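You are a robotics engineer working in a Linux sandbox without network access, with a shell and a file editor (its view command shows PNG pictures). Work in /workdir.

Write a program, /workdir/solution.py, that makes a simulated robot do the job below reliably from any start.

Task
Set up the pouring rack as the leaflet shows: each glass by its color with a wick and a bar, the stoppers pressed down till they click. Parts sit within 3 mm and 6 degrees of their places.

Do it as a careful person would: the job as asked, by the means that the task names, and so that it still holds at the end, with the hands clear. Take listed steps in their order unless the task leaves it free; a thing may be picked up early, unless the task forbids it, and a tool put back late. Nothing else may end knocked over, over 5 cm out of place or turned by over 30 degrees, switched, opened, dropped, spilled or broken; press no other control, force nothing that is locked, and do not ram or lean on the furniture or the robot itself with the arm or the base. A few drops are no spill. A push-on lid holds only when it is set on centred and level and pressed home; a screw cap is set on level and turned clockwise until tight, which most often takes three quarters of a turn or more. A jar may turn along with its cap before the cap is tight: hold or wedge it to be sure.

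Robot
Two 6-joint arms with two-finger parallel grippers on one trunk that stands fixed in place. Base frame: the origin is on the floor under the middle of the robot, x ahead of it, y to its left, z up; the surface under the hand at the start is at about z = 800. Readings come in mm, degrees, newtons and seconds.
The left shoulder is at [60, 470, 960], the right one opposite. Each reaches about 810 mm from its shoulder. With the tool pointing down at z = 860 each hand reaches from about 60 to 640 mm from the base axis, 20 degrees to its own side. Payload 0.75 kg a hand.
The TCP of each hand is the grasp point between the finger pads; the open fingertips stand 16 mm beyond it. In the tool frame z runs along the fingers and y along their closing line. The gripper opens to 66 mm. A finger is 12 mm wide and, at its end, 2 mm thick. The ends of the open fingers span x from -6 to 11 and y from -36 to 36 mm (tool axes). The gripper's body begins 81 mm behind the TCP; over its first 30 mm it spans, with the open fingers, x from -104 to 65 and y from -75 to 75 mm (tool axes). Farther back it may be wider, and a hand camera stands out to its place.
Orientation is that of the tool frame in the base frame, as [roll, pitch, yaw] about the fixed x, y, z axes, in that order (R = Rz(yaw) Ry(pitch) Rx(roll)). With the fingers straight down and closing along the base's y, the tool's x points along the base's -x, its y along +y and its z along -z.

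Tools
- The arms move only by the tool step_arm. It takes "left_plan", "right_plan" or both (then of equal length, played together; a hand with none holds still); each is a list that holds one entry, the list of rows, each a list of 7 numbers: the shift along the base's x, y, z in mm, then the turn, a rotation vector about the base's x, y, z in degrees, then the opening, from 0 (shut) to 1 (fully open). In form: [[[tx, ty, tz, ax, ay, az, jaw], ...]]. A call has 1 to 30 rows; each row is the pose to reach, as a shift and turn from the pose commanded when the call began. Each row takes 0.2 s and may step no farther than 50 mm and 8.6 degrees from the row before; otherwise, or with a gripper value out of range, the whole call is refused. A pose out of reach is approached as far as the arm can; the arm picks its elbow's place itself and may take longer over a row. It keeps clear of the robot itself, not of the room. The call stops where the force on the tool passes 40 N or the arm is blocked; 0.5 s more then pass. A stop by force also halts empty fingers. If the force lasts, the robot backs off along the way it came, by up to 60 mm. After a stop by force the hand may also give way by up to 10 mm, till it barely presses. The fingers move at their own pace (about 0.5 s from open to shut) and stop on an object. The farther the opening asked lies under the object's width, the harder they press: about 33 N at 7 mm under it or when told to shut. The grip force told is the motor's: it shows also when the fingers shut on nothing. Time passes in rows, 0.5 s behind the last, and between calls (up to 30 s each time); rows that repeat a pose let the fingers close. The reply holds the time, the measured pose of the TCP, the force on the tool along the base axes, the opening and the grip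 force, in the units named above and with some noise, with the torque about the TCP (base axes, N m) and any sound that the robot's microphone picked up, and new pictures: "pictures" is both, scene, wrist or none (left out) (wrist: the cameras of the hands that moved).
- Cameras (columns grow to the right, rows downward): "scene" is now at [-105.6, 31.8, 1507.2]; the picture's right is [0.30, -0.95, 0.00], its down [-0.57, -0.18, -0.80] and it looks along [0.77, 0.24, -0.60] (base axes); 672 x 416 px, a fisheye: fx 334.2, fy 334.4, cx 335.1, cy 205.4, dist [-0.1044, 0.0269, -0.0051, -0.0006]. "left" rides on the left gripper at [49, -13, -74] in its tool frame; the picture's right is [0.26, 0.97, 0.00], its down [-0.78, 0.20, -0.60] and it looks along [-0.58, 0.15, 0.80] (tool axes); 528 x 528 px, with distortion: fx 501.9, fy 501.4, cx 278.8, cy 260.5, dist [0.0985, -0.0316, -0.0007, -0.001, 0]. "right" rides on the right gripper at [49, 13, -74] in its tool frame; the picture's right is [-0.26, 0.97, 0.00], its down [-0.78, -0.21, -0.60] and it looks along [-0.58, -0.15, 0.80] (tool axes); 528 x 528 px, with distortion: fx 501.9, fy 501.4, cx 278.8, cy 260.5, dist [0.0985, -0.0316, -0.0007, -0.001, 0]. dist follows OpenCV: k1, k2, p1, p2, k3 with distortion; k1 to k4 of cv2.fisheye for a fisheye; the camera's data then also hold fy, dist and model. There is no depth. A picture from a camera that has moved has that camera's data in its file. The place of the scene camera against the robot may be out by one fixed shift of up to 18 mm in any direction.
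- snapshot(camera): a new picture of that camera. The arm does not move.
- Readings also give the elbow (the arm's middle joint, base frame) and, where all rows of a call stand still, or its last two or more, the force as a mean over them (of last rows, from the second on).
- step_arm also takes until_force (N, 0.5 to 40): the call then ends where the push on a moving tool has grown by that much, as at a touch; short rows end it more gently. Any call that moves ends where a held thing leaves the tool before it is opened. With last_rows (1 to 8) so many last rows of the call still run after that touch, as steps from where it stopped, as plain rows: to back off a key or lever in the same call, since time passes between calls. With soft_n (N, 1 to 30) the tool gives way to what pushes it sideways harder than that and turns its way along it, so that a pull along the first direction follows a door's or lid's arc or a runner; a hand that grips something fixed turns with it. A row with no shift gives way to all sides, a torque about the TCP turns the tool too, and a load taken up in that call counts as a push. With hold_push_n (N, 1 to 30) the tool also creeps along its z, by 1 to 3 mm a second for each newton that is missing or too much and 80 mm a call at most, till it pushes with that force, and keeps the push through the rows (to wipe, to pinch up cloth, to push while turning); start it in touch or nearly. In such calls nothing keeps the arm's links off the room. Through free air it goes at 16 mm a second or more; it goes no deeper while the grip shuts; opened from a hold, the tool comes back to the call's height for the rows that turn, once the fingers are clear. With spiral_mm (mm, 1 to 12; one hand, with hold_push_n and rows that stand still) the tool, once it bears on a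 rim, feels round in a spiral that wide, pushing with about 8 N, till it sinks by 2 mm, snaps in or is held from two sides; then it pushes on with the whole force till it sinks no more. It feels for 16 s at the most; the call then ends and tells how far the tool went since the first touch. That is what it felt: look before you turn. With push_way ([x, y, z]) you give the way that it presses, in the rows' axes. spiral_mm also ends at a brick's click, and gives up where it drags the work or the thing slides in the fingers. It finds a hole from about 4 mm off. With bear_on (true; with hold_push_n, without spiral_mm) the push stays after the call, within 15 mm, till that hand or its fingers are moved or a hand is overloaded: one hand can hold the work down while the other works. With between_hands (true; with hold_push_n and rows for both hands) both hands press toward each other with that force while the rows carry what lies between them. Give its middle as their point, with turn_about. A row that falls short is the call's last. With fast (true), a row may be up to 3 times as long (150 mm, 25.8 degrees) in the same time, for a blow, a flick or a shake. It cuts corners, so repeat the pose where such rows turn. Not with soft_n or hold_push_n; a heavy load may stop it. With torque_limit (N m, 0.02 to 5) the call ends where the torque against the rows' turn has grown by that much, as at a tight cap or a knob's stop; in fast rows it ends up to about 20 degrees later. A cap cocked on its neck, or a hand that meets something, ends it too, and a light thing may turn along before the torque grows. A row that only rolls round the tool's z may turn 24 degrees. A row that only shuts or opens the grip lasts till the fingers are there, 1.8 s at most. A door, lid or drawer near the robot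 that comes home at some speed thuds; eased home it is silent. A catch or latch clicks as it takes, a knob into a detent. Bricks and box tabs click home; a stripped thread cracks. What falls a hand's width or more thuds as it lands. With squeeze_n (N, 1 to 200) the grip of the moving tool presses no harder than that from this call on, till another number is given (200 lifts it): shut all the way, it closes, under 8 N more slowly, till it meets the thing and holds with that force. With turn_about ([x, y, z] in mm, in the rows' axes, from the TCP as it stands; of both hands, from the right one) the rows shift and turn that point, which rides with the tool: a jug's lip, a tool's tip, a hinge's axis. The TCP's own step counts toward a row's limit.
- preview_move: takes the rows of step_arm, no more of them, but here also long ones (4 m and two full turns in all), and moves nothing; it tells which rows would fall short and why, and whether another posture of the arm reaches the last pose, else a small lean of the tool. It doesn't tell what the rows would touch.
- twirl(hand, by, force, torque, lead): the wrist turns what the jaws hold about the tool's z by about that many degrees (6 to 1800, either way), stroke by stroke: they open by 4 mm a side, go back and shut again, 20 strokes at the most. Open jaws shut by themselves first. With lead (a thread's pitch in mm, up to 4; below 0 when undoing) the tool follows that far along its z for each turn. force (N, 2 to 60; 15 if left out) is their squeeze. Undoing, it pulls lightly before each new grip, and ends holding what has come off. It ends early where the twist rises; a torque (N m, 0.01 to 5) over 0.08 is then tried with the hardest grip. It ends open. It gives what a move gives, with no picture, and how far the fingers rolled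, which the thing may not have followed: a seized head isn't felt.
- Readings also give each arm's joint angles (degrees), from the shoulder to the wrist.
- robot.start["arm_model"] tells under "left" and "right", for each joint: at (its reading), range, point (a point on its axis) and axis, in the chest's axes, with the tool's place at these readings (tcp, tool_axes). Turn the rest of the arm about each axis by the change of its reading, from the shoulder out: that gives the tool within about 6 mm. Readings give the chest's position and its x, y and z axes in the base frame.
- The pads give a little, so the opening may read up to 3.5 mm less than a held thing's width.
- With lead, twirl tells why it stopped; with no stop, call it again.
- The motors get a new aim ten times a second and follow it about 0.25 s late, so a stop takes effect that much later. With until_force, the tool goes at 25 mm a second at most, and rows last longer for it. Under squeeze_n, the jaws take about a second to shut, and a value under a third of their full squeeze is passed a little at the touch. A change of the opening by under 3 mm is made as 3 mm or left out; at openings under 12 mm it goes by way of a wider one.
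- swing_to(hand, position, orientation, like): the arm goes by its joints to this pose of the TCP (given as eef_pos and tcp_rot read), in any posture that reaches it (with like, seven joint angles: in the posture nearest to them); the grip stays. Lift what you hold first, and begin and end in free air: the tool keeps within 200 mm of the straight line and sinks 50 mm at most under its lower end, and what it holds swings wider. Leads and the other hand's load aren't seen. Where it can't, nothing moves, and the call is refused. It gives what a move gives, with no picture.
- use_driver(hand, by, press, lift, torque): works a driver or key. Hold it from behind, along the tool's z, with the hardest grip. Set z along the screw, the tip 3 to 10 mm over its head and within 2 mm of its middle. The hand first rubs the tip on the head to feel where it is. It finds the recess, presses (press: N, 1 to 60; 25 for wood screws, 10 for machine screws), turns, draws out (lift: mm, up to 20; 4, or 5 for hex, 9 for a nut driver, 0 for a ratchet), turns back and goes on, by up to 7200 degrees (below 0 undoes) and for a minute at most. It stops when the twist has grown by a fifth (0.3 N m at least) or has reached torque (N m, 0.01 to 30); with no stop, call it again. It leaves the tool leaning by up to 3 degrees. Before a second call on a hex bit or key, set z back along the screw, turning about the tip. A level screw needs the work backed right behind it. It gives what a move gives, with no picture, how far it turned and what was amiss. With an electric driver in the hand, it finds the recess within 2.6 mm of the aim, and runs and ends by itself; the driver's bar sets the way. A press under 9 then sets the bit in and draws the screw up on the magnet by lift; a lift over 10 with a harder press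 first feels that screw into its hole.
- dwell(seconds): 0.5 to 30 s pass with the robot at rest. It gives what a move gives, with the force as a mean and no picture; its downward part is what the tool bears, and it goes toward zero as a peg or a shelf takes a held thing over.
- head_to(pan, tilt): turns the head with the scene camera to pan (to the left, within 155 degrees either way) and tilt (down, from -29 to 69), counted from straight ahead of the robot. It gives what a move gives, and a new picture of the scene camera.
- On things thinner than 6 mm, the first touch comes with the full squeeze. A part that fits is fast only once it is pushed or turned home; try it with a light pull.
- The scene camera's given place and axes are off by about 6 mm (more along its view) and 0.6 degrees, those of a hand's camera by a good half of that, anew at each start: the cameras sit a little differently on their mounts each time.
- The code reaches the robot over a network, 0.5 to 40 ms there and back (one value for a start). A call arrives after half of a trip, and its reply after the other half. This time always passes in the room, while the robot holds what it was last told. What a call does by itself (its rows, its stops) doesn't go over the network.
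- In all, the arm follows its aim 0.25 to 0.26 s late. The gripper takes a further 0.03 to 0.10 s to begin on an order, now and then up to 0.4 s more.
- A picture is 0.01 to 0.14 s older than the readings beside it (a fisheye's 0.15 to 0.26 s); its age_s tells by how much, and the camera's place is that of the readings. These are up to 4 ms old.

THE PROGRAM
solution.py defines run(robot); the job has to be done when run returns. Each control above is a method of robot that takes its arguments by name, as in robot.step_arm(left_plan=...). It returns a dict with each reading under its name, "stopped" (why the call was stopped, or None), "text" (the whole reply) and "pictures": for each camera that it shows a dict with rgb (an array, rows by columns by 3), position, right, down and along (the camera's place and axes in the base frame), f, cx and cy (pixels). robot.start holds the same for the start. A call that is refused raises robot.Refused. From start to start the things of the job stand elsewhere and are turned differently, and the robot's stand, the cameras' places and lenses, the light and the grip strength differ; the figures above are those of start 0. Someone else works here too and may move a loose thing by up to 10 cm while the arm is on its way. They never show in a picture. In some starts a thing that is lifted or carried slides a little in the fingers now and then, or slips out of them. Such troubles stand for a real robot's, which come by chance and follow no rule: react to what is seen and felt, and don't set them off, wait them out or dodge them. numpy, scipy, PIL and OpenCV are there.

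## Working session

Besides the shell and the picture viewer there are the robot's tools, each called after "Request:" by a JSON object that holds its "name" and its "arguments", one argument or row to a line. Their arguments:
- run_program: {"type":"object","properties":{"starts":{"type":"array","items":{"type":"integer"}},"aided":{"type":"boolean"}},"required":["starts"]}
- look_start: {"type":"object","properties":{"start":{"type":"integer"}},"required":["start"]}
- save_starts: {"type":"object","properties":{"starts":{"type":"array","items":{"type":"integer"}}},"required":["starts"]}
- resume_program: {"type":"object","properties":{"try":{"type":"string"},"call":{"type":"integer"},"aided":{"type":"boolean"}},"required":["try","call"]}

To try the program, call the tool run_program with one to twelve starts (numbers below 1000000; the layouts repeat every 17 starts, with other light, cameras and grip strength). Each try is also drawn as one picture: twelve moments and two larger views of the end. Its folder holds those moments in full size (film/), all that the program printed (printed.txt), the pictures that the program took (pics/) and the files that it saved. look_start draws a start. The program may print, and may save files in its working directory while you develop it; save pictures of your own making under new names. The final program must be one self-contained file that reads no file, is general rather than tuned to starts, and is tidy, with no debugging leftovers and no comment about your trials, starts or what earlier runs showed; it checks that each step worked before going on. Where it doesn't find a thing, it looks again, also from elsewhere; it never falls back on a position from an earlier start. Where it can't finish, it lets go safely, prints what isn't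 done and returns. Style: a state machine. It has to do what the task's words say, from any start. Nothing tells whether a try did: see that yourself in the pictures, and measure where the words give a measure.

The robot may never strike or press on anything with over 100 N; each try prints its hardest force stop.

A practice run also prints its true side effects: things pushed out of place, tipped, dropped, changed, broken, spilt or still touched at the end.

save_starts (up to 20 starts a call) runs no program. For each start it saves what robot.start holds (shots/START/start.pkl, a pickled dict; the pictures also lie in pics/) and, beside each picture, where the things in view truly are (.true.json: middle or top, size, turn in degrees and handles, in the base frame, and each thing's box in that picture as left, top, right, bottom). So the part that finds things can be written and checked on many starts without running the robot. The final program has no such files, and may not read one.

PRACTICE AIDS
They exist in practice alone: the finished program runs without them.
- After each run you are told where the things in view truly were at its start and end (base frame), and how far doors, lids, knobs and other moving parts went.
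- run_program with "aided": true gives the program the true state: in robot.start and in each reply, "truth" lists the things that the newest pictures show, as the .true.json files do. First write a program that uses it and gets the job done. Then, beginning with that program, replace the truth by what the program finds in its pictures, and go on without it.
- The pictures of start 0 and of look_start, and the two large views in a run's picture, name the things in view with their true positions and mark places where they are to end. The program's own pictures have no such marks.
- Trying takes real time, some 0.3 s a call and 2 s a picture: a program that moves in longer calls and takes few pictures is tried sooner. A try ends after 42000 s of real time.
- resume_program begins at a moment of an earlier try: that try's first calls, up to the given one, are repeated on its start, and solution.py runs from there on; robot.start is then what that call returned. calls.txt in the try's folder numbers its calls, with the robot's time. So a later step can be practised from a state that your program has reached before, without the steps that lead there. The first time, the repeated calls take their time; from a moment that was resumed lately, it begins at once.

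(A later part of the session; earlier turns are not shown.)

```bash
cd /workdir && python3 build.py && cmp solution.py tmp/final_050.py && cat src/00_head.py src/25_parts.py src/40_arm.py | head -c 29000
```

```text
"""Sets up the votive pouring rack as its leaflet shows.

A state machine (class Job, at the end) calibrates both arms on pictures of the rack, finds the
parts, and then takes the leaflet's steps in their order: glasses, wicks, bars, stoppers, marker.
Every part is located by fitting its outline to hand-camera pictures: where it lies, in the
fingers, and again where it was put. Lengths are in mm, angles in degrees, poses are 4 x 4.
"""
import itertools
from collections import Counter
from functools import lru_cache

import cv2
import numpy as np
from numpy.linalg import inv, norm
from scipy.optimize import linear_sum_assignment
from scipy.spatial import ConvexHull
from scipy.spatial.transform import Rotation



# ------------------------------------------------------------------------- the set and the hand

TABLE, MAT_THICKNESS, RACK_TOP, RACK_FLOOR = 800.0, 8.0, 28.0, 16.0
GLASS_FLOOR, RIM, WICK_LENGTH, BAR_FEET, BAR_HEIGHT = 7.0, 65.0, 99.0, 5.5, 12.0
MARKER_HEAD = 86 * Z

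# The rack's seats and the coloured dots beside them, as the leaflet shows them, and the glasses' colours.
SEATS = {"teal": (48, -48), "pink": (48, 48), "purple": (-48, -48), "yellow": (-48, 48)}
DOTS = {"teal": (17, -79), "pink": (17, 79), "purple": (-79, -79), "yellow": (-79, 79)}
COLOURS = {"teal": (82, 100, 85), "pink": (135, 99, 86), "purple": (99, 84, 96), "yellow": (135, 112, 61)}

RACK = Shape([block((-95, 95), (-95, 95), (0, RACK_TOP))],
             [Taper(RACK_FLOOR, 24.8, RACK_TOP, 24.8, at) for at in SEATS.values()]
             + [Taper(RACK_FLOOR, 5.4, RACK_TOP, 5.4)],
             [ring(np.r_[at, RACK_TOP], 8, 2.5) for at in DOTS.values()], spacing=4)
MAT = Shape([block((-102.5, 102.5), (-160, 160), (0, MAT_THICKNESS))], spacing=7)
HOLDER = Shape([block((-15, 15), (-15, 15), (0, 12))], [Taper(1, 6, 12, 6)])
HOLDER_ON_MAT, IN_HOLDER = pose([55.2, -125.3, MAT_THICKNESS]), pose(Z)
LEAFLET = Shape([Hull([(x + back, y, z) for x, z in ((0, 5), (148.5, 262)) for y in (-210, 210) for back in (0, 1)])],
                spacing=12)

# Room that the hands keep out of: the table, the robot's base plate, all that stands beside and behind
# the leaflet, a berth round the marker, which tips at a touch, and, while parts are unaccounted for, the
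# layer that they may stand in.
TABLETOP = Shape([block((0, 1200), (-1200, 1200), (-40, 0)), block((-300, 195), (-1200, 1200), (-40, 42))], spacing=600)
BACKGROUND = Shape([block((25, 300), (210, 1000), (0, 95)),
                    Hull([(x, y, z) for x, z in ((0, 0), (180, 310), (400, 310), (400, 0)) for y in (-230, 1000)])],
                   spacing=25)
BERTH = Shape([Taper(0, 10, 77, 10), block((-23, 23), (-12, 12), (70, 104))], spacing=6)
UNSEEN = Shape([block((0, 1200), (-1200, 1200), (0, 125))], spacing=600)

FULL_OPENING = 66.0
FINGERTIPS = np.array([2.5, 0, 16.5])
HAND = Shape([block((-22, 22), (-75, 75), (-112, -78)), block((-32, 32), (-42, 42), (-235, -100)),
              block((40, 68), (-26, 26), (-95, -70)),
              Hull([(x, y, z) for x, z in ((-25, -95), (-72, -92), (-104, -105), (-108, -150), (-25, -165))
                    for y in (-24, 24)])], spacing=20)


@lru_cache(maxsize=None)
def fingers(opening):
    """The fingers in the tool frame, at an opening in whole mm."""
    blade = [(x, y, 16.5) for x in (-2.5, 7.6) for y in (0, 2)] + \
            [(x, y, -47) for x in (-15, 24.5) for y in (0, 23)] + [(x, 0, -66) for x in (-18, 13)]
    root = [(x, y, z) for x, z in ((-15, -45), (19, -37), (26, -41), (29, -47), (26, -56), (21, -81), (-21, -81))
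            for y in (7, 30)]
    shape = Shape([Hull(np.add(corners, [0, opening / 2, 0]) * [1, side, 1])
                   for corners in (blade, root) for side in (-1, 1)], spacing=20)
    shape.skin = np.vstack([shape.skin, *(solid.corners for solid in shape.solids)])
    return shape


@lru_cache(maxsize=None)
def knuckles(opening):
    """Room for the fingers' roots, which pass close by the parts in the rack when the hand is low."""
    span = opening / 2 + np.array([8, 31])
    return Shape([block((-27, 29), side * span, (-81, -44)) for side in (-1, 1)], spacing=12)


class Grip:
    """A way to hold a part: the fingers lean from its axis and pass `depth` beyond a point of it.

    `fault` is what speaks against it when the part is to be set into the rack, `risk` what does so anywhere.
    """

    def __init__(self, point, depth, lean, width, opening, fault=np.inf, azimuth=0, roll=0, risk=0):
        self.pose = pose(point, pointing(azimuth, lean) @ about(Z, roll)) @ pose(depth * Z - FINGERTIPS)
        self.width, self.opening, self.fault, self.risk = width, opening, fault, risk

    def fits(self, reading):
        """Whether the fingers, whose pads give a little, are as far apart as the part is wide."""
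        return max(self.width - 5, 0.6) < reading < self.width + 2.5


class Kind:
    """A kind of part.

    It has turns that leave it alike, ways to rest (upright first), grips, and points that show its
    colour, which `tint` tells from others. It comes into the rack from `start` above its place,
    where it may be off by `leeway`, and engages at `entry`. `mouth` is its hole for a wick.
    """

    def __init__(self, name, count, shape, alike, falls, grips, start, entry, leeway,
                 mouth=None, swatch=(), tint=None):
        self.name, self.count, self.shape, self.grips = name, count, shape, grips
        self.start, self.entry, self.leeway, self.mouth = start, entry, leeway, mouth
        self.round, self.turns = alike < 180, upright(np.zeros(3), np.arange(0, 360, alike))
        self.swatch, self.tint, self.rests = np.reshape(swatch, (-1, 3)), tint, [np.eye(4)]
        for T in (pose(R=rot(fall)) for fall in falls):
            self.rests.append(shifted(T, -np.r_[T[:2, :3] @ shape.centre, apply(T, shape.skin)[:, 2].min()]))

    def yaws(self, rest, step=7.5):
        """The turns that make a difference to it as it rests so."""
        return np.arange(0, 360 if 45 < tilt(rest) < 135 else 1 if self.round else 180, step)


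def sine(angle):
    return np.sin(np.radians(angle))


LEANS = (-48, -30, -15, 0, 12, 24, 35, 42, 52)
FLIPS = (-135, -90, 90, 135)

GLASS = Kind(
    "glass", 4, Shape([Taper(1.7, 24, RIM, 25)], [Taper(GLASS_FLOOR, 21, RIM, 21.9)], spacing=2.5), 15, [(0, 89, 0)],
    [Grip((0, 0, 48), 8.5, lean, 49.5, FULL_OPENING, (lean / 30) ** 2 + 3 * (lean < -40))
     for lean in LEANS + FLIPS],
    start=14, entry=14, leeway=1.3, swatch=ring(50 * Z, 23, 12)[:, :3])
WICK = Kind(
    "wick", 4, Shape([Taper(0, 10, 0.6, 10), Taper(0.6, 1.9, 5.7, 1.9), Taper(5.7, 1.3, 94, 1.3),
                      Taper(94, 1.3, WICK_LENGTH, 0.5)], spacing=1.5), 15, [(0, 95.4, 0)],
    [Grip((0, 0, 88), 8.5, lean, 2.6, 30, (lean / 12) ** 2) for lean in LEANS]
    + [Grip((0, 0, 25), 3, lean, 2.6, 26) for lean in (-90, -52, 45, 90)],
    start=45, entry=4, leeway=1.5, swatch=np.outer(np.arange(12, 90, 3), Z))
BAR = Kind(
    "bar", 4, Shape([block((-34, 34), (-5.5, 5.5), (BAR_FEET, BAR_HEIGHT)), block((-34, -27), (-5.5, 5.5), (0, 6)),
                     block((27, 34), (-5.5, 5.5), (0, 6)), Taper(BAR_FEET, 8, BAR_HEIGHT, 8)],
                    [Taper(BAR_FEET, 2, BAR_HEIGHT, 2), Taper(BAR_FEET, 5, 11, 2)], spacing=1.3),
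    180, [(0, 90, 0), (180, 0, 0), (90, 0, 0)],
    [Grip((-29.5, 0, 4.75 + abs(2.25 - 5 * sine(lean))), 0, lean, 11, 26, ((lean - 28) / 20) ** 2)
     for lean in LEANS if lean >= 0]
    + [Grip((-19, 0, 3 + 5 * abs(sine(lean))), 0, lean, 11, 19, azimuth=azimuth)
       for lean in (-30, 0, 35) for azimuth in (0, 180)]
    + [Grip((-28, 0, 9.5 - 4.5 * abs(sine(lean))), 0, lean, 11, 22) for lean in (125, 140, 160, 180, 205)]
    + [Grip((-29.5, 0, 6), depth, 90, 12, 22, azimuth=side * azimuth, roll=roll)
       for side in (-1, 1) for azimuth, depth in ((45, 0), (85, 3)) for roll in (-90, 90)],
    start=41, entry=6.5, leeway=2, mouth=BAR_FEET * Z, swatch=[(x, 0, 9) for x in (-24, -17, -10, 10, 17, 24)],
    tint=lambda red, green, blue: (red > 80) & (red > 0.93 * green))
STOPPER = Kind(
    "stopper", 4, Shape([Taper(0, 8, 10.5, 8), Taper(10.5, 8, 15, 5)], [Taper(0, 1.5, 15, 1.5), Taper(0, 3.6, 3, 1.5)],
                        [ring(15 * Z, 1.5, 0.2)], spacing=0.8),
    15, [(0, 90, 0), (180, 0, 0)],
    [Grip((3 * sine(lean), 0, 2.6 + 5 * abs(sine(lean))), 0, lean, 16, 30, ((lean - 24) / 25) ** 2) for lean in LEANS]
    + [Grip((3 * sine(lean), 0, height), 0, lean, 16, 24) for lean in FLIPS for height in (4, 7.6, 10)]
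    + [Grip((3 * sine(lean), 0, 5.5), -1, lean, 16, 21, risk=3) for lean in (-110, -90, -70, 70, 90, 110)]
    + [Grip((0, 0, 7.5), depth, 90, 15, opening, roll=roll, risk=risk)
       for depth, opening, risk in ((3, 24, 0), (1, 20, 3)) for roll in (-90, 90)],
    start=34.5, entry=3, leeway=1.6, mouth=0 * Z,
    swatch=np.vstack([ring(z * Z, r, 2)[:, :3] for z, r in ((1.5, 6.8), (9, 6.8), (14, 4.4))]),
    tint=lambda red, green, blue: red > 1.6 * green)
MARKER = Kind(
    "marker", 1, Shape([Taper(0, 5, 77, 5), block((-16.8, 16.8), (-5.9, 5.9), (75.7, 98.8))], spacing=1.8),
    180, [(89.3, 0, 0), (0, 81, 0)],
    [Grip(MARKER_HEAD, 12, lean, 11.8, 34, fault)
     for lean, fault in ((-30, 5), (-15, 1), (-8, 0), (0, 0), (8, 1.5), (20, 7), (35, 9), (52, 12))]
    + [Grip(MARKER_HEAD, 12, lean, 33.6, 56, fault, 90)
       for lean, fault in ((-30, 5), (-15, 1), (-8, 0), (0, 0), (12, 0), (19, 0.5), (24, 2), (35, 8))]
    + [Grip((0, 0, 84), depth, lean, 33.6, 48, 8 - depth, 90) for lean in (-52, 42, 52, 90) for depth in (1, -2)]
    + [Grip(MARKER_HEAD, 6, lean, 11.8, 24, 14) for lean in (-81, -55, 81, 110)],
    start=14, entry=14, leeway=1.1,
    swatch=[(x, 0, 90) for x in (-9, 0, 9)], tint=lambda red, green, blue: (red < 1.5 * blue) & (blue < 133))
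KINDS = (GLASS, BAR, STOPPER, MARKER, WICK)


# -------------------------------------------------------------------------------------- arms

class Kinematics:
    """An arm as its motors read it. With all joints at zero it points straight up."""

    def __init__(self, model, chest):
        points = np.array(model["point"]) + chest
        self.shoulder = points[1]
        upper = points[3] - points[1]
        self.upper = norm(upper)
        self.crank = np.degrees(np.arctan2(norm(upper[:2]), upper[2])) - model["at"][1]
        self.fore = norm(points[5] - points[3])
        self.hand = norm(np.array(model["tcp"]) + chest - points[5])

    def frames(self, q):
        """Joint axes, elbow, wrist and tool pose."""
        waist = about(Z, q[..., 0])
        fore = waist @ about(Y, q[..., 1] + q[..., 2])
        rolled = fore @ about(Z, q[..., 3])
        tool = rolled @ about(Y, q[..., 4]) @ about(Z, q[..., 5])
        elbow = self.shoulder + self.upper * (waist @ about(Y, q[..., 1] + self.crank))[..., 2]
        wrist = elbow + self.fore * fore[..., 2]
        axes = np.stack([waist[..., 2], waist[..., 1], waist[..., 1],
                         fore[..., 2], rolled[..., 1], tool[..., 2]], -2)
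        return axes, elbow, wrist, pose(wrist + self.hand * tool[..., 2], tool)

    def forward(self, q):
        return self.frames(q)[3]

    def inverse(self, T):
        """Joints for tool poses; beyond its reach the arm comes out stretched."""
        d = T[..., :3, 3] - self.hand * T[..., :3, 2] - self.shoulder
        out, up = norm(d[..., :2], axis=-1), d[..., 2]
        cosine = (out ** 2 + up ** 2 - self.upper ** 2 - self.fore ** 2) / (2 * self.upper * self.fore)
        bend = np.arccos(np.clip(cosine, -1, 1))
        raised = np.arctan2(out, up) - np.arctan2(self.fore * np.sin(bend), self.upper + self.fore * np.cos(bend))
        waist, shoulder, elbow = heading(d), np.degrees(raised) - self.crank, np.degrees(bend) + self.crank
        M = np.swapaxes(about(Z, waist) @ about(Y, shoulder + elbow), -1, -2) @ T[..., :3, :3]
        return np.stack([waist, shoulder, elbow, heading(M[..., :2, 2]), tilt(M),
                         np.degrees(np.arctan2(M[..., 2, 1], -M[..., 2, 0]))], -1)

    def sinking(self, q):
        """Per mm that the wrist sinks, how it moves outward by the elbow alone and by the shoulder alone."""
        axes, elbow, wrist, _ = self.frames(q)
        ways = [unit(np.cross(axes[..., 1, :], wrist - pivot)) for pivot in (elbow, self.shoulder)]
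        return [way / np.maximum(-way[..., 2:], 0.3) * [1, 1, 0] for way in ways]

    def way_down(self, q):
        """Per mm of height, whence the tool comes down with all its main joints turning forward."""
        by_elbow, by_shoulder = self.sinking(q)
        share = 0.4 / np.maximum(norm(by_elbow - by_shoulder, axis=-1, keepdims=True), 0.8)
        return Z - share * by_elbow - (1 - share) * by_shoulder - 0.12 * about(Z, q[..., 0])[..., 1]

    def torques(self, q, force):
        """Torques (N m) about the joints of a force on the tool."""
        axes, elbow, wrist, tool = self.frames(q)
        levers = tool[:3, 3] - [self.shoulder, self.shoulder, elbow, wrist, wrist, wrist]
        return (axes * np.cross(levers, force)).sum(-1) / 1000

    def gravity(self, q):
        """Rough torques (N m) of the arm's weight about its joints."""
        axes, elbow, wrist, tool = self.frames(q)
        masses = [(1, 0.8, 0.3 * self.shoulder + 0.7 * elbow), (2, 0.63, 0.45 * elbow + 0.55 * wrist),
                  (5, 0.72, apply(tool, np.array([-12.0, 0, -115])))]
        pivots = [self.shoulder, self.shoulder, elbow, wrist, wrist, wrist]
        torques = np.zeros(q.shape)
        for last, mass, centre in masses:
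            for j in range(1, last + 1):
                moment = np.cross(centre - pivots[j], -9.81e-3 * mass * Z)
                torques[..., j] += (axes[..., j, :] * moment).sum(-1)
        return torques


class Calibration:
    """Where the tool and its camera truly are, learnt from pictures of the rack.

    The parameters are the arm's stand (6), joint offsets (6), give per N m (6) and camera mount (6).
    """

    SPREAD = np.array([12, 12, 3, .3, .3, 1.5, .1, 2, 2, 2, 2, 2,
                       .01, .15, .2, .5, .5, .01, 3, 3, 3, .35, .35, .35])
    UNEXPLAINED = np.diag([.2, .2, .2, .05, .05, .05]) ** 2

    def __init__(self, kinematics, mount):
        self.kin, self.nominal_mount = kinematics, mount
        self.params = np.zeros(24)
        self.sightings = []

    def stand(self, params):
        return pose(self.kin.shoulder) @ twist(params[..., :6]) @ pose(-self.kin.shoulder)

    def flex(self, q, params):
        return params[..., 6:12] + params[..., 12:18] * self.kin.gravity(q)

    def tool(self, q, params=None):
        params = self.params if params is None else params
        return self.stand(params) @ self.kin.forward(q + self.flex(q, params))

    def mount(self, params=None):
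        return self.nominal_mount @ twist((self.params if params is None else params)[..., 18:])

    def joints(self, T):
        """The readings at which the tool truly is at T."""
        q = true = self.kin.inverse(inv(self.stand(self.params)) @ T)
        for _ in range(2):
            q = true - self.flex(q, self.params)
        return q

    def add(self, q, known, seen, covariance):
        """Learns from a thing at a known pose that the camera saw at `seen` (camera axes) at the readings q."""
        self.sightings.append((q, known, inv(seen), inv(np.linalg.cholesky(covariance + self.UNEXPLAINED))))
        q, known, unseen, weight = (np.array(column) for column in zip(*self.sightings))
        for _ in range(3):
            trials = (self.params + np.vstack([np.zeros(24), 1e-3 * np.eye(24)]))[:, None]
            errors = untwist(unseen @ inv(self.tool(q, trials) @ self.mount(trials)) @ known)
            errors = np.einsum("nij,tnj->tni", weight, errors)
            misfit = (errors[0] ** 2).sum(-1, keepdims=True)
            errors *= (1 + misfit / max(25, 4 * np.median(misfit))) ** -0.5
            slope = (errors[1:] - errors[0]).reshape(24, -1) / 1e-3
            normal = slope @ slope.T + np.diag(self.SPREAD ** -2)
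            self.params = self.params - np.linalg.solve(
                normal, slope @ errors[0].ravel() + self.params * self.SPREAD ** -2)


class Trouble(Exception):
    """A step did not go as planned."""


class Arm:
    """Moves one arm to true poses, making up for its sag and for most of the friction in its joints."""

    LOWEST = np.array([-168, -98, 27, -150, 15, -171])
    HIGHEST = np.array([168, 66, 160, 150, 121, 171])
    EASE = np.array([5, 4, 9, 20, 5, 4])
    PACE = np.array([4, 4, 5, 7, 6, 8])
    SAG = np.array([0, 0.16, 0.2, 0.4, 0.4, 0])
    FRICTION = np.array([0.12, 0.05, 0.3, 0.15, 0.15, 0.25])
    FRICTION_PER_LOAD = np.array([0, 0.09, 0, 0, 0, 0])
    TOUCH = 3.5

    def __init__(self, robot, side):
        self.robot, self.side = robot, side
        model, chest = robot.start["arm_model"][side], np.array(robot.start["chest position"])
        tool = pose(model["tcp"] + chest, Rotation.from_matrix(np.transpose(model["tool_axes"])).as_matrix())
        self.picture = robot.start["pictures"][side]
        self.kin = Kinematics(model, chest)
        self.cal = Calibration(self.kin, inv(tool) @ camera_pose(self.picture))
        self.parking = pose(self.kin.shoulder * [1, 0.92, 1] + [170, 0, 140], pointing(180, 0))
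        self.play, self.opening = np.zeros(6), FULL_OPENING
        self.part = self.hold = self.taken = None
        self.sounds, self.unopposed = [], 2.0
        self.read(robot.start)

    def read(self, reply):
        R = Rotation.from_euler("xyz", reply[self.side + "_tcp_rot"], degrees=True).as_matrix()
        self.q = self.kin.inverse(pose(reply[self.side + "_eef_pos"], R))
        self.width, self.clock = reply[self.side + "_grip_width"], reply["clock"]
        self.force = reply.get(self.side + "_mean force", reply[self.side + "_wrist_force"])[2]
        if reply.get("heard"):
            self.sounds.append(reply["heard"])

    @property
    def tool(self):
        return self.cal.tool(self.q)

    @property
    def load(self):
        """The shape that it holds, if any, with its pose in the tool frame."""
        return [(self.part.shape, self.hold)] if self.part else []

    @property
    def riders(self):
        """What its camera has in front of it."""
        back = inv(self.cal.mount())
        return [(shape, back @ T) for shape, T in [(fingers(round(self.width)), np.eye(4)), *self.load]]

    @property
    def push(self):
        """How much harder it bears down than on its last way down through free air."""
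        return self.force - self.unopposed

    def strain(self, q):
        """How near postures are to the ends of the joints' ranges; infinite beyond them."""
        room = np.minimum(q - self.LOWEST, self.HIGHEST - q) / self.EASE
        return np.where(room < 0, np.inf, 1.5 * np.exp(-abs(room))).sum(-1)

    def aim(self, q, push=0.0):
        """The pose to command for the joints to get to q from the side that they come from, and to push down there."""
        torque = self.kin.gravity(q)
        friction = self.FRICTION + self.FRICTION_PER_LOAD * abs(torque)
        torque = torque + self.kin.torques(q, push * Z)
        return self.kin.forward(q - self.SAG * torque + friction * self.play)

    def command(self, rows, rest=2, **how):
        rows = [[*map(float, row), self.opening / FULL_OPENING] for row in [*rows, *[rows[-1]] * rest]]
        reply = self.robot.step_arm(**{self.side + "_plan": [rows]}, **how)
        self.read(reply)
        if reply["stopped"] and "spiral_mm" not in how:
            raise Trouble(f"the {self.side} arm stopped: {reply['stopped']}")

    def follow(self, path, turning=True, push=0.0):
        """Goes through a list of joint readings; without `turning` by shifts alone, which are more exact."""
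        aims, previous = [self.aim(self.q)], self.q
        for done, q in enumerate(path, 1):
            self.play = np.clip(self.play + (q - previous) / 0.1, -1, 1)
            aim, previous = self.aim(q, push * done / len(path)), q
            if not turning:
                aim = shifted(aims[0], (aim - aims[0])[:3] @ [0, 0, -self.kin.hand, 1])
            aims.extend(line(aims[-1], aim, 48, 8.3))
        for first in range(0, len(aims) - 1, 20):
            origin, poses = aims[first], np.array(aims[first + 1:first + 21])
            rows = np.c_[poses[:, :3, 3] - origin[:3, 3], rotvec(poses[:, :3, :3] @ origin[:3, :3].T)]
            self.command(rows.round(4), rest=2 * (first + 21 >= len(aims)))

    def straight(self, *stops, step=10.0):
        """The joint readings along straight lines from one of some tool poses to the next."""
        return [q for a, b in zip(stops, stops[1:]) for q in self.cal.joints(line(a, b, step))]

    def swing(self, start, end):
        """The joint readings along a gently started and ended move from one posture to another."""
        count = int(1.3 * (abs(end - start) / self.PACE).max()) + 1
        return start + (end - start) * (1 - np.cos(np.pi * np.arange(1, count + 1) / count))[:, None] / 2

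    def raised(self, T, height):
        """Tool poses so much higher, drawn toward the shoulder as far as the arm's reach demands."""
        T = shifted(T, np.multiply.outer(height, Z))
        wrist = apply(T, -self.kin.hand * Z) - apply(self.cal.stand(self.cal.params), self.kin.shoulder)
        out = wrist * [1, 1, 0]
        excess = norm(out, axis=-1) - np.sqrt((self.kin.upper + self.kin.fore - 9) ** 2 - wrist[..., 2] ** 2)
        return shifted(T, -np.maximum(excess, 0)[..., None] * unit(out))

    def rise(self, height):
        self.follow(self.straight(self.tool, self.raised(self.tool, height)))

    def off(self, point, target):
        """The way from a point of the tool frame to a target."""
        return target - apply(self.tool, point)

    def edge_on(self, shift):
        """Makes as much of a small shift as takes neither shoulder nor elbow back, where friction would hold them."""
        out, sink = about(Z, self.q[0])[:, 0], max(-shift[2], 0)
        allowed = np.clip(shift @ out, *(sink * way @ out for way in self.kin.sinking(self.q)))
        shift = np.r_[shift[:2], -sink] + (allowed - shift @ out) * out
        self.follow(self.straight(self.tool, shifted(self.tool, shift), step=8), turning=False)

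    def close_in(self, point, target, R, height):
        """Brings a point of the tool frame down on a target from so high above it, with the tool's axes at R.

        It stops short where it touches something.
        """
        T = pose(target - R @ point, R)
        way = self.kin.way_down(self.cal.joints(T))
        top = shifted(T, height * way)
        self.follow(self.straight(self.tool, shifted(top, 6 * Z), top, shifted(T, 0.6 * height * way)))
        self.unopposed = min(self.force, self.unopposed + 1.5)
        for share in (0.3, 0.12, 0):
            if self.push < self.TOUCH:
                self.edge_on(self.off(point, target + share * height * way))

    def lower(self, point, target, step=4.5):
        """Takes a point of the tool frame down to a target in short steps, or till it touches something."""
        height = -self.off(point, target)[2]
        for aim in np.linspace(height, 0, int(max(height, 0) / step) + 2)[1:]:
            if self.push < self.TOUCH:
                self.edge_on(self.off(point, target + aim * Z))

    def press(self, most, done):
        """Pushes down ever harder till done() or with so many N."""
        for _ in range(most // 2 + 1):
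            if not done() and self.push < most:
                self.follow([self.q] * 2, push=4)

    def feel_in(self, width):
        """Feels round for the hole whose rim the part bears on."""
        self.command([np.zeros(6)], hold_push_n=8, spiral_mm=width, push_way=[0, 0, -1])

    def let_up(self):
        for _ in range(3):
            if self.push > 2:
                self.follow([self.q] * 2, push=-self.push)

    def grip(self, opening):
        if opening != self.opening:
            self.opening = opening
            self.command([np.zeros(6)])

    def look(self):
        self.picture = self.robot.snapshot(camera=self.side)["pictures"][self.side]
        view = View(self.picture, self.tool @ self.cal.mount(), self.riders[:1])
        if self.part:
            self.check_hold(view)
            view.riders = self.riders
        return view

    def check_hold(self, view):
        """Finds how the part sits in the fingers.

        It counts as slid or swung only where that fits clearly better and explains more of the picture.
        A swing of the marker can be told only while its head does not hide its foot.
        """
        best, least, taken, shape = 0.5, 0, self.taken, self.part.shape
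        for slide, swing, handicap in ((0.6, 1.2, 0), (3, 3, 0.12), (8, 15, 0.22)):
            prior = doubt([slide, 0.3, slide, 0.5, swing, 0.7], inv(taken) @ pose(FINGERTIPS - 6 * Z))
            fit = Fit(shape, self.tool @ taken, prior, [view], clues=30)
            if handicap and self.part.kind is MARKER and not fit.share(lambda edges: edges[:, 2] < 20):
                continue
            if fit.matched - handicap > best and fit.explained() > least:
                best, self.hold = fit.matched - handicap, inv(self.tool) @ fit.pose
                self.taken = self.hold if handicap else taken
            least = max(least, fit.explained(), 300)

    def part_with(self):
        """Notes that it no longer holds its part, which is where it was last held."""
        part, self.part = self.part, None
        part.pose, part.held = self.tool @ self.hold, False
        return part

    def held(self, point):
        """Where a point of the held part is in the tool frame."""
        return apply(self.hold, point)
```

```bash
cd /workdir && grep -nE "open\(|pickle|truth|print\(|imread|import " solution.py; echo; grep -nE "(^|\s)#" solution.py; cat src/55_find.py
```

```text
8:import itertools
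9:from collections import Counter
10:from functools import lru_cache
12:import cv2
13:import numpy as np
14:from numpy.linalg import inv, norm
15:from scipy.optimize import linear_sum_assignment
16:from scipy.spatial import ConvexHull
17:from scipy.spatial.transform import Rotation
1511:                print(f"{state.__name__}: {trouble}")
1515:        print("Not done: " + ", ".join(undone) if undone else "The rack is set up.")
1892:            print(f"verify: the {place} {fault}")

20:# ---------------------------------------------------------------------------------- geometry
103:# ------------------------------------------------------------------------------------ shapes
226:# ------------------------------------------------------------------------- the set and the hand
232:# The rack's seats and the coloured dots beside them, as the leaflet shows them, and the glasses' colours.
247:# Room that the hands keep out of: the table, the robot's base plate, all that stands beside and behind
248:# the leaflet, a berth round the marker, which tips at a touch, and, while parts are unaccounted for, the
249:# layer that they may stand in.
380:# ------------------------------------------------------------------------------------ vision
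595:# -------------------------------------------------------------------------------------- arms
917:# ------------------------------------------------------------------------------------- the bench
1075:# ------------------------------------------------------------------------------- finding things
1273:# ---------------------------------------------------------------------------------- planning
1488:# ------------------------------------------------------------------------------------- the job
1517:    # ---- moving and looking
1600:    # ---- states


# ------------------------------------------------------------------------------- finding things

def find_rack(view, centre, reach, yaws, levels=(TABLE,), spread=(4, 4, 8, 0.1, 0.1, 3)):
    guess = scan(view, RACK, levels, centre, reach, yaws, step=3)[0][1]
    return Fit(RACK, guess, doubt(spread), [view])


def find_mat(view, centre):
    """The mat near a point: roughly by its green, then by its edges."""
    ground = np.moveaxis(np.mgrid[-280:281:5, -340:341:5, 0:1], 0, -1)[:, :, 0] + [*centre, TABLE]
    red, green, _ = np.moveaxis(view.shade(view.project(ground)), -1, 0)
    share = cv2.blur(np.clip(green - red, -0.1, 0.1), (64, 41))[20:-20, 32:-32]
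    centre = ground[20:-20, 32:-32][np.unravel_index(share.argmax(), share.shape)]
    guesses = [scan(view, MAT, [TABLE], centre + aside * Y, 21, range(-20, 21, 2), step=3)[0] for aside in (-42, 0, 42)]
    return Fit(MAT, max(guesses, key=lambda guess: guess[0])[1], doubt([4, 4, 0.1, 0.1, 0.1, 2]), [view])


def unsure(kind, T, shift, lean, turn, pivot=None):
    """The covariance of a resting part that may be off by a shift, and lean or be turned about a point of it."""
    frame = pose(kind.shape.centre if pivot is None else pivot, T[:3, :3].T)
    return doubt([shift, shift, min(shift, 3), lean, lean, 0 if kind.round and tilt(T) < 10 else turn], frame)


def side_up(kind, T, views, things):
    """The pose; that of a bar, which looks much alike from all sides, rolled about its length as it matches best."""
    if kind is not BAR:
        return T
    centre = pose(BAR.shape.centre)
    rolls = T @ centre @ pose(R=about(X, np.arange(0, 360, 90))) @ inv(centre)
    fits = [Fit(BAR.shape, roll, unsure(BAR, roll, 3, 5, 5), views, things) for roll in rolls]
    return rolls[np.argmax([fit.matched * fit.explained() for fit in fits])]


def showing(views, shape, T, things, share=0.5):
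    """The views that show such a share of a shape, and not from so low that a mat's edge may hide it."""
    return [view for view in views if unit(view.pose[:3, 3] - T[:3, 3])[2] > 0.25
            and view.shows(view.pose, apply(T, shape.skin[::3]), things).mean() > share]


def colour(views, points, things):
    colours = np.vstack([view.colours(points, things) for view in views])
    return np.median(colours, 0) if len(colours) else np.full(3, np.nan)


def hue(colours):
    """How much greener than red, and how much bluer than green, colours are."""
    return np.diff(np.log(np.add(colours, 10)))


def streak(views, T, things):
    """The share of a wick at T that differs from what is on either side of it."""
    ridge = np.concatenate([view.ridge(apply(T, WICK.swatch), 4, things) for view in views])
    return ridge.sum() / (len(ridge) + 3)


def hints(bench, views, kind, rests):
    """Poses, best first, at which the views may show a part of this kind on the table, a mat or the rack."""
    found, height = [], TABLE + MAT_THICKNESS
    for view, rest in itertools.product(views, rests):
        eye, axis = view.pose[:3, 3], view.pose[:3, 2]
        centre = eye + axis * (height + 25 - eye[2]) / min(axis[2], -0.5)
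        for score, T in scan(view, kind.shape, [height], centre, 180, kind.yaws(rest), rest, count=8):
            sight = apply(T, kind.shape.centre) - eye
            for level in set(bench.level(ring(T[:3, 3], 8, 5)[:, :3])):
                at = shifted(T, sight * (level - height) / sight[2])
                if kind is WICK:
                    found.append((score + streak([view], at, ()), at))
                elif not kind.tint or kind.tint(*colour([view], apply(at, kind.swatch), ())):
                    found.append((score, at))
    return [T for _, T in sorted(found, key=lambda hint: -hint[0])]


def strays(bench, views, kind):
    """Poses of lost parts: where they were and, for those that stood above the rack, near there at the same height."""
    poses = [part.pose for part in bench.lost if part.kind is kind]
    return poses + [T for was in poses if was[2, 3] > TABLE + RACK_TOP + 20 and tilt(was) < 15 for view in views[:4]
                    for _, T in scan(view, kind.shape, [was[2, 3]], was[:2, 3], 30, kind.yaws(np.eye(4)))]


def merit(bench, kind, fit, things):
    """How well a fit shows such a part.

    A wick has to show as a streak. A bar has to be pale and to show its ends, the more so on its side,
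    as any two lines match its length. A stopper has to be red all over, and not sunk in what it rests
    on. The marker's edges are faint, but its stick is redder than its plate.
    """
    if not fit.matched or kind is GLASS:
        return fit.matched
    if kind is WICK:
        return fit.matched - max(0.6 - streak(fit.views, fit.pose, things), 0)
    swatch = apply(fit.pose, kind.swatch)
    if kind is BAR:
        ends = fit.share(lambda edges: abs(edges[:, 3]) < 0.9) + 0.1 * (abs(fit.pose[2, 1]) < 0.7)
        return min(fit.matched, ends) + (0.08 if kind.tint(*colour(fit.views, swatch, things)) else -0.3)
    if kind is MARKER:
        stick = apply(fit.pose, np.outer(np.arange(12, 46, 3), Z))
        wood, plate = (colour(fit.views, points, things) + 5 for points in (stick, swatch))
        return fit.matched + 0.12 - 0.25 * (wood[0] / wood[2] < 1.1 * plate[0] / plate[2])
    colours = np.vstack([view.colours(swatch, things) for view in fit.views])
    sunk = bench.level(fit.pose[None, :3, 3])[0] - apply(fit.pose, kind.shape.skin)[:, 2].min()
    red = kind.tint(*colours.T).sum() / (len(colours) + 1)
    return fit.matched + red - 0.85 - 0.03 * np.clip(sunk - 1.5, 0, 3) - 0.08 * (tilt(fit.pose) > 135)


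def best_fit(bench, kind, T, views, things):
    """The best match near a pose and its merit, allowing for parts that lean and a stopper that rests in any way."""
    def best(guesses):
        fits = [Fit(kind.shape, guess, prior, views, things) for guess, prior in guesses]
        return max(fits, key=lambda fit: merit(bench, kind, fit, things))

    T = side_up(kind, T, views, things)
    guesses = [(T, unsure(kind, T, 3, 5, 5))]
    if kind is GLASS:
        guesses.append((T, unsure(kind, T, 3, 12, 5, RIM * Z)))
    if kind is WICK and bench.on_rack(Part(kind, T)) or kind is MARKER and bench.in_holder(T):
        guesses.append((T, unsure(kind, T, 3, 12, 5, 0 * Z)))
    fit = best(guesses)
    for tilts, lean in (((0, 90, 180), 3), ((0, 90, 180), 3), ((35, 65, 120, 148), 9)) * (kind is STOPPER):
        sure = merit(bench, kind, fit, things)
        if lean > 3 and not 0.45 < sure < 0.85:
            break
        turned = [pose(apply(fit.pose, kind.shape.centre), about(Z, yaw) @ about(Y, angle)) @ pose(-kind.shape.centre)
                  for angle in tilts for yaw in range(0, 360, 45 if angle % 180 else 360)]
        other = best((guess, unsure(kind, guess, 3, lean, 15)) for guess in turned)
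        fit = other if merit(bench, kind, other, things) > sure + 0.05 * (lean > 3) else fit
    fit = Fit(kind.shape, fit.pose, unsure(kind, fit.pose, 1.5, 3, 5), views, things)
    return fit.pose, merit(bench, kind, fit, things) * (len(showing(views, kind.shape, fit.pose, things)) > 1)


def discover(bench, views, kind, rests):
    """Adds to the bench the missing parts of a kind that the views show: clear ones, then the best of the rest."""
    tried, doubtful = [], []

    def vacant(T, overlap):
        centre = apply(T, kind.shape.centre)
        return bench.in_front(centre[None])[0] and all(
            kind.shape.gap(inv(where) @ T[None], shape, 5)[0] > -overlap
            and norm(apply(where, shape.centre) - centre) > 13
            for shape, where in bench.solids() if not (kind is BAR and shape is WICK.shape))

    def accept(T):
        if bench.missing()[kind] and vacant(T, 3.5) and not bench.phantom(kind, T):
            part = Part(kind, T)
            part.colour = colour(views, apply(T, kind.swatch), bench.solids()) if kind is GLASS else None
            bench.parts.append(part)

    for T in strays(bench, views, kind) + hints(bench, views, kind, rests):
        if not bench.missing()[kind] or len(tried) > 40:
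            break
        if any(norm((T - other)[:3, 3]) < 7 and T[:3, 2] @ other[:3, 2] > 0.9 for other in tried):
            continue
        if vacant(T, 6) and len(seen := showing(views, kind.shape, T, bench.solids())) > 1:
            tried.append(T)
            T, sure = best_fit(bench, kind, T, seen, bench.solids())
            if sure > 0.76:
                accept(T)
            elif sure > 0.62:
                doubtful.append((sure, T))
    for _, T in sorted(doubtful, key=lambda pair: -pair[0]):
        accept(T)


def name_glasses(bench):
    """Shares out the open seats among the loose glasses by their hues; all at once, so that a colour cast cancels."""
    if glasses := [part for part in bench.loose() if part.kind is GLASS]:
        taken = [part.seat for part in bench.parts if part.kind is GLASS and part not in glasses]
        seats = [seat for seat in SEATS if seat not in taken]
        seen, known = hue([glass.colour for glass in glasses]), hue([COLOURS[seat] for seat in seats])
        for i, j in zip(*linear_sum_assignment(norm(seen[:, None] - known, axis=-1) ** 2)):
            glasses[i].seat = seats[j]


def take_stock(bench, views, parts, fallen=False):
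    """Brings some loose parts up to date with the views, and looks for missing ones; tells whether any had moved.

    Stoppers may always have fallen over, other parts once they are lost or if `fallen` says so.
    """
    moved = False
    for part in parts:
        things, before = bench.solids(part), part.pose
        if seen := showing(views, part.shape, before, things, 0.7):
            T = side_up(part.kind, before, seen, things)
            fit = Fit(part.shape, T, unsure(part.kind, T, 3, 3, 4), seen, things)
            if fit.worst < 0.3 or fit.matched < 0.5 and len(seen) > 1 and part.kind is not MARKER:
                bench.lose(part)
                moved = True
            elif len(seen) > 1:
                part.pose = fit.pose
                moved |= norm(apply(fit.pose - before, part.shape.centre)) > 6 or tilt(inv(before) @ T) > 45
    for kind in bench.missing():
        discover(bench, views, kind, kind.rests[:1])
    for kind in bench.missing():
        if fallen or kind is STOPPER or any(part.kind is kind for part in bench.lost):
            discover(bench, views, kind, kind.rests[1:])
    name_glasses(bench)
    return moved
```

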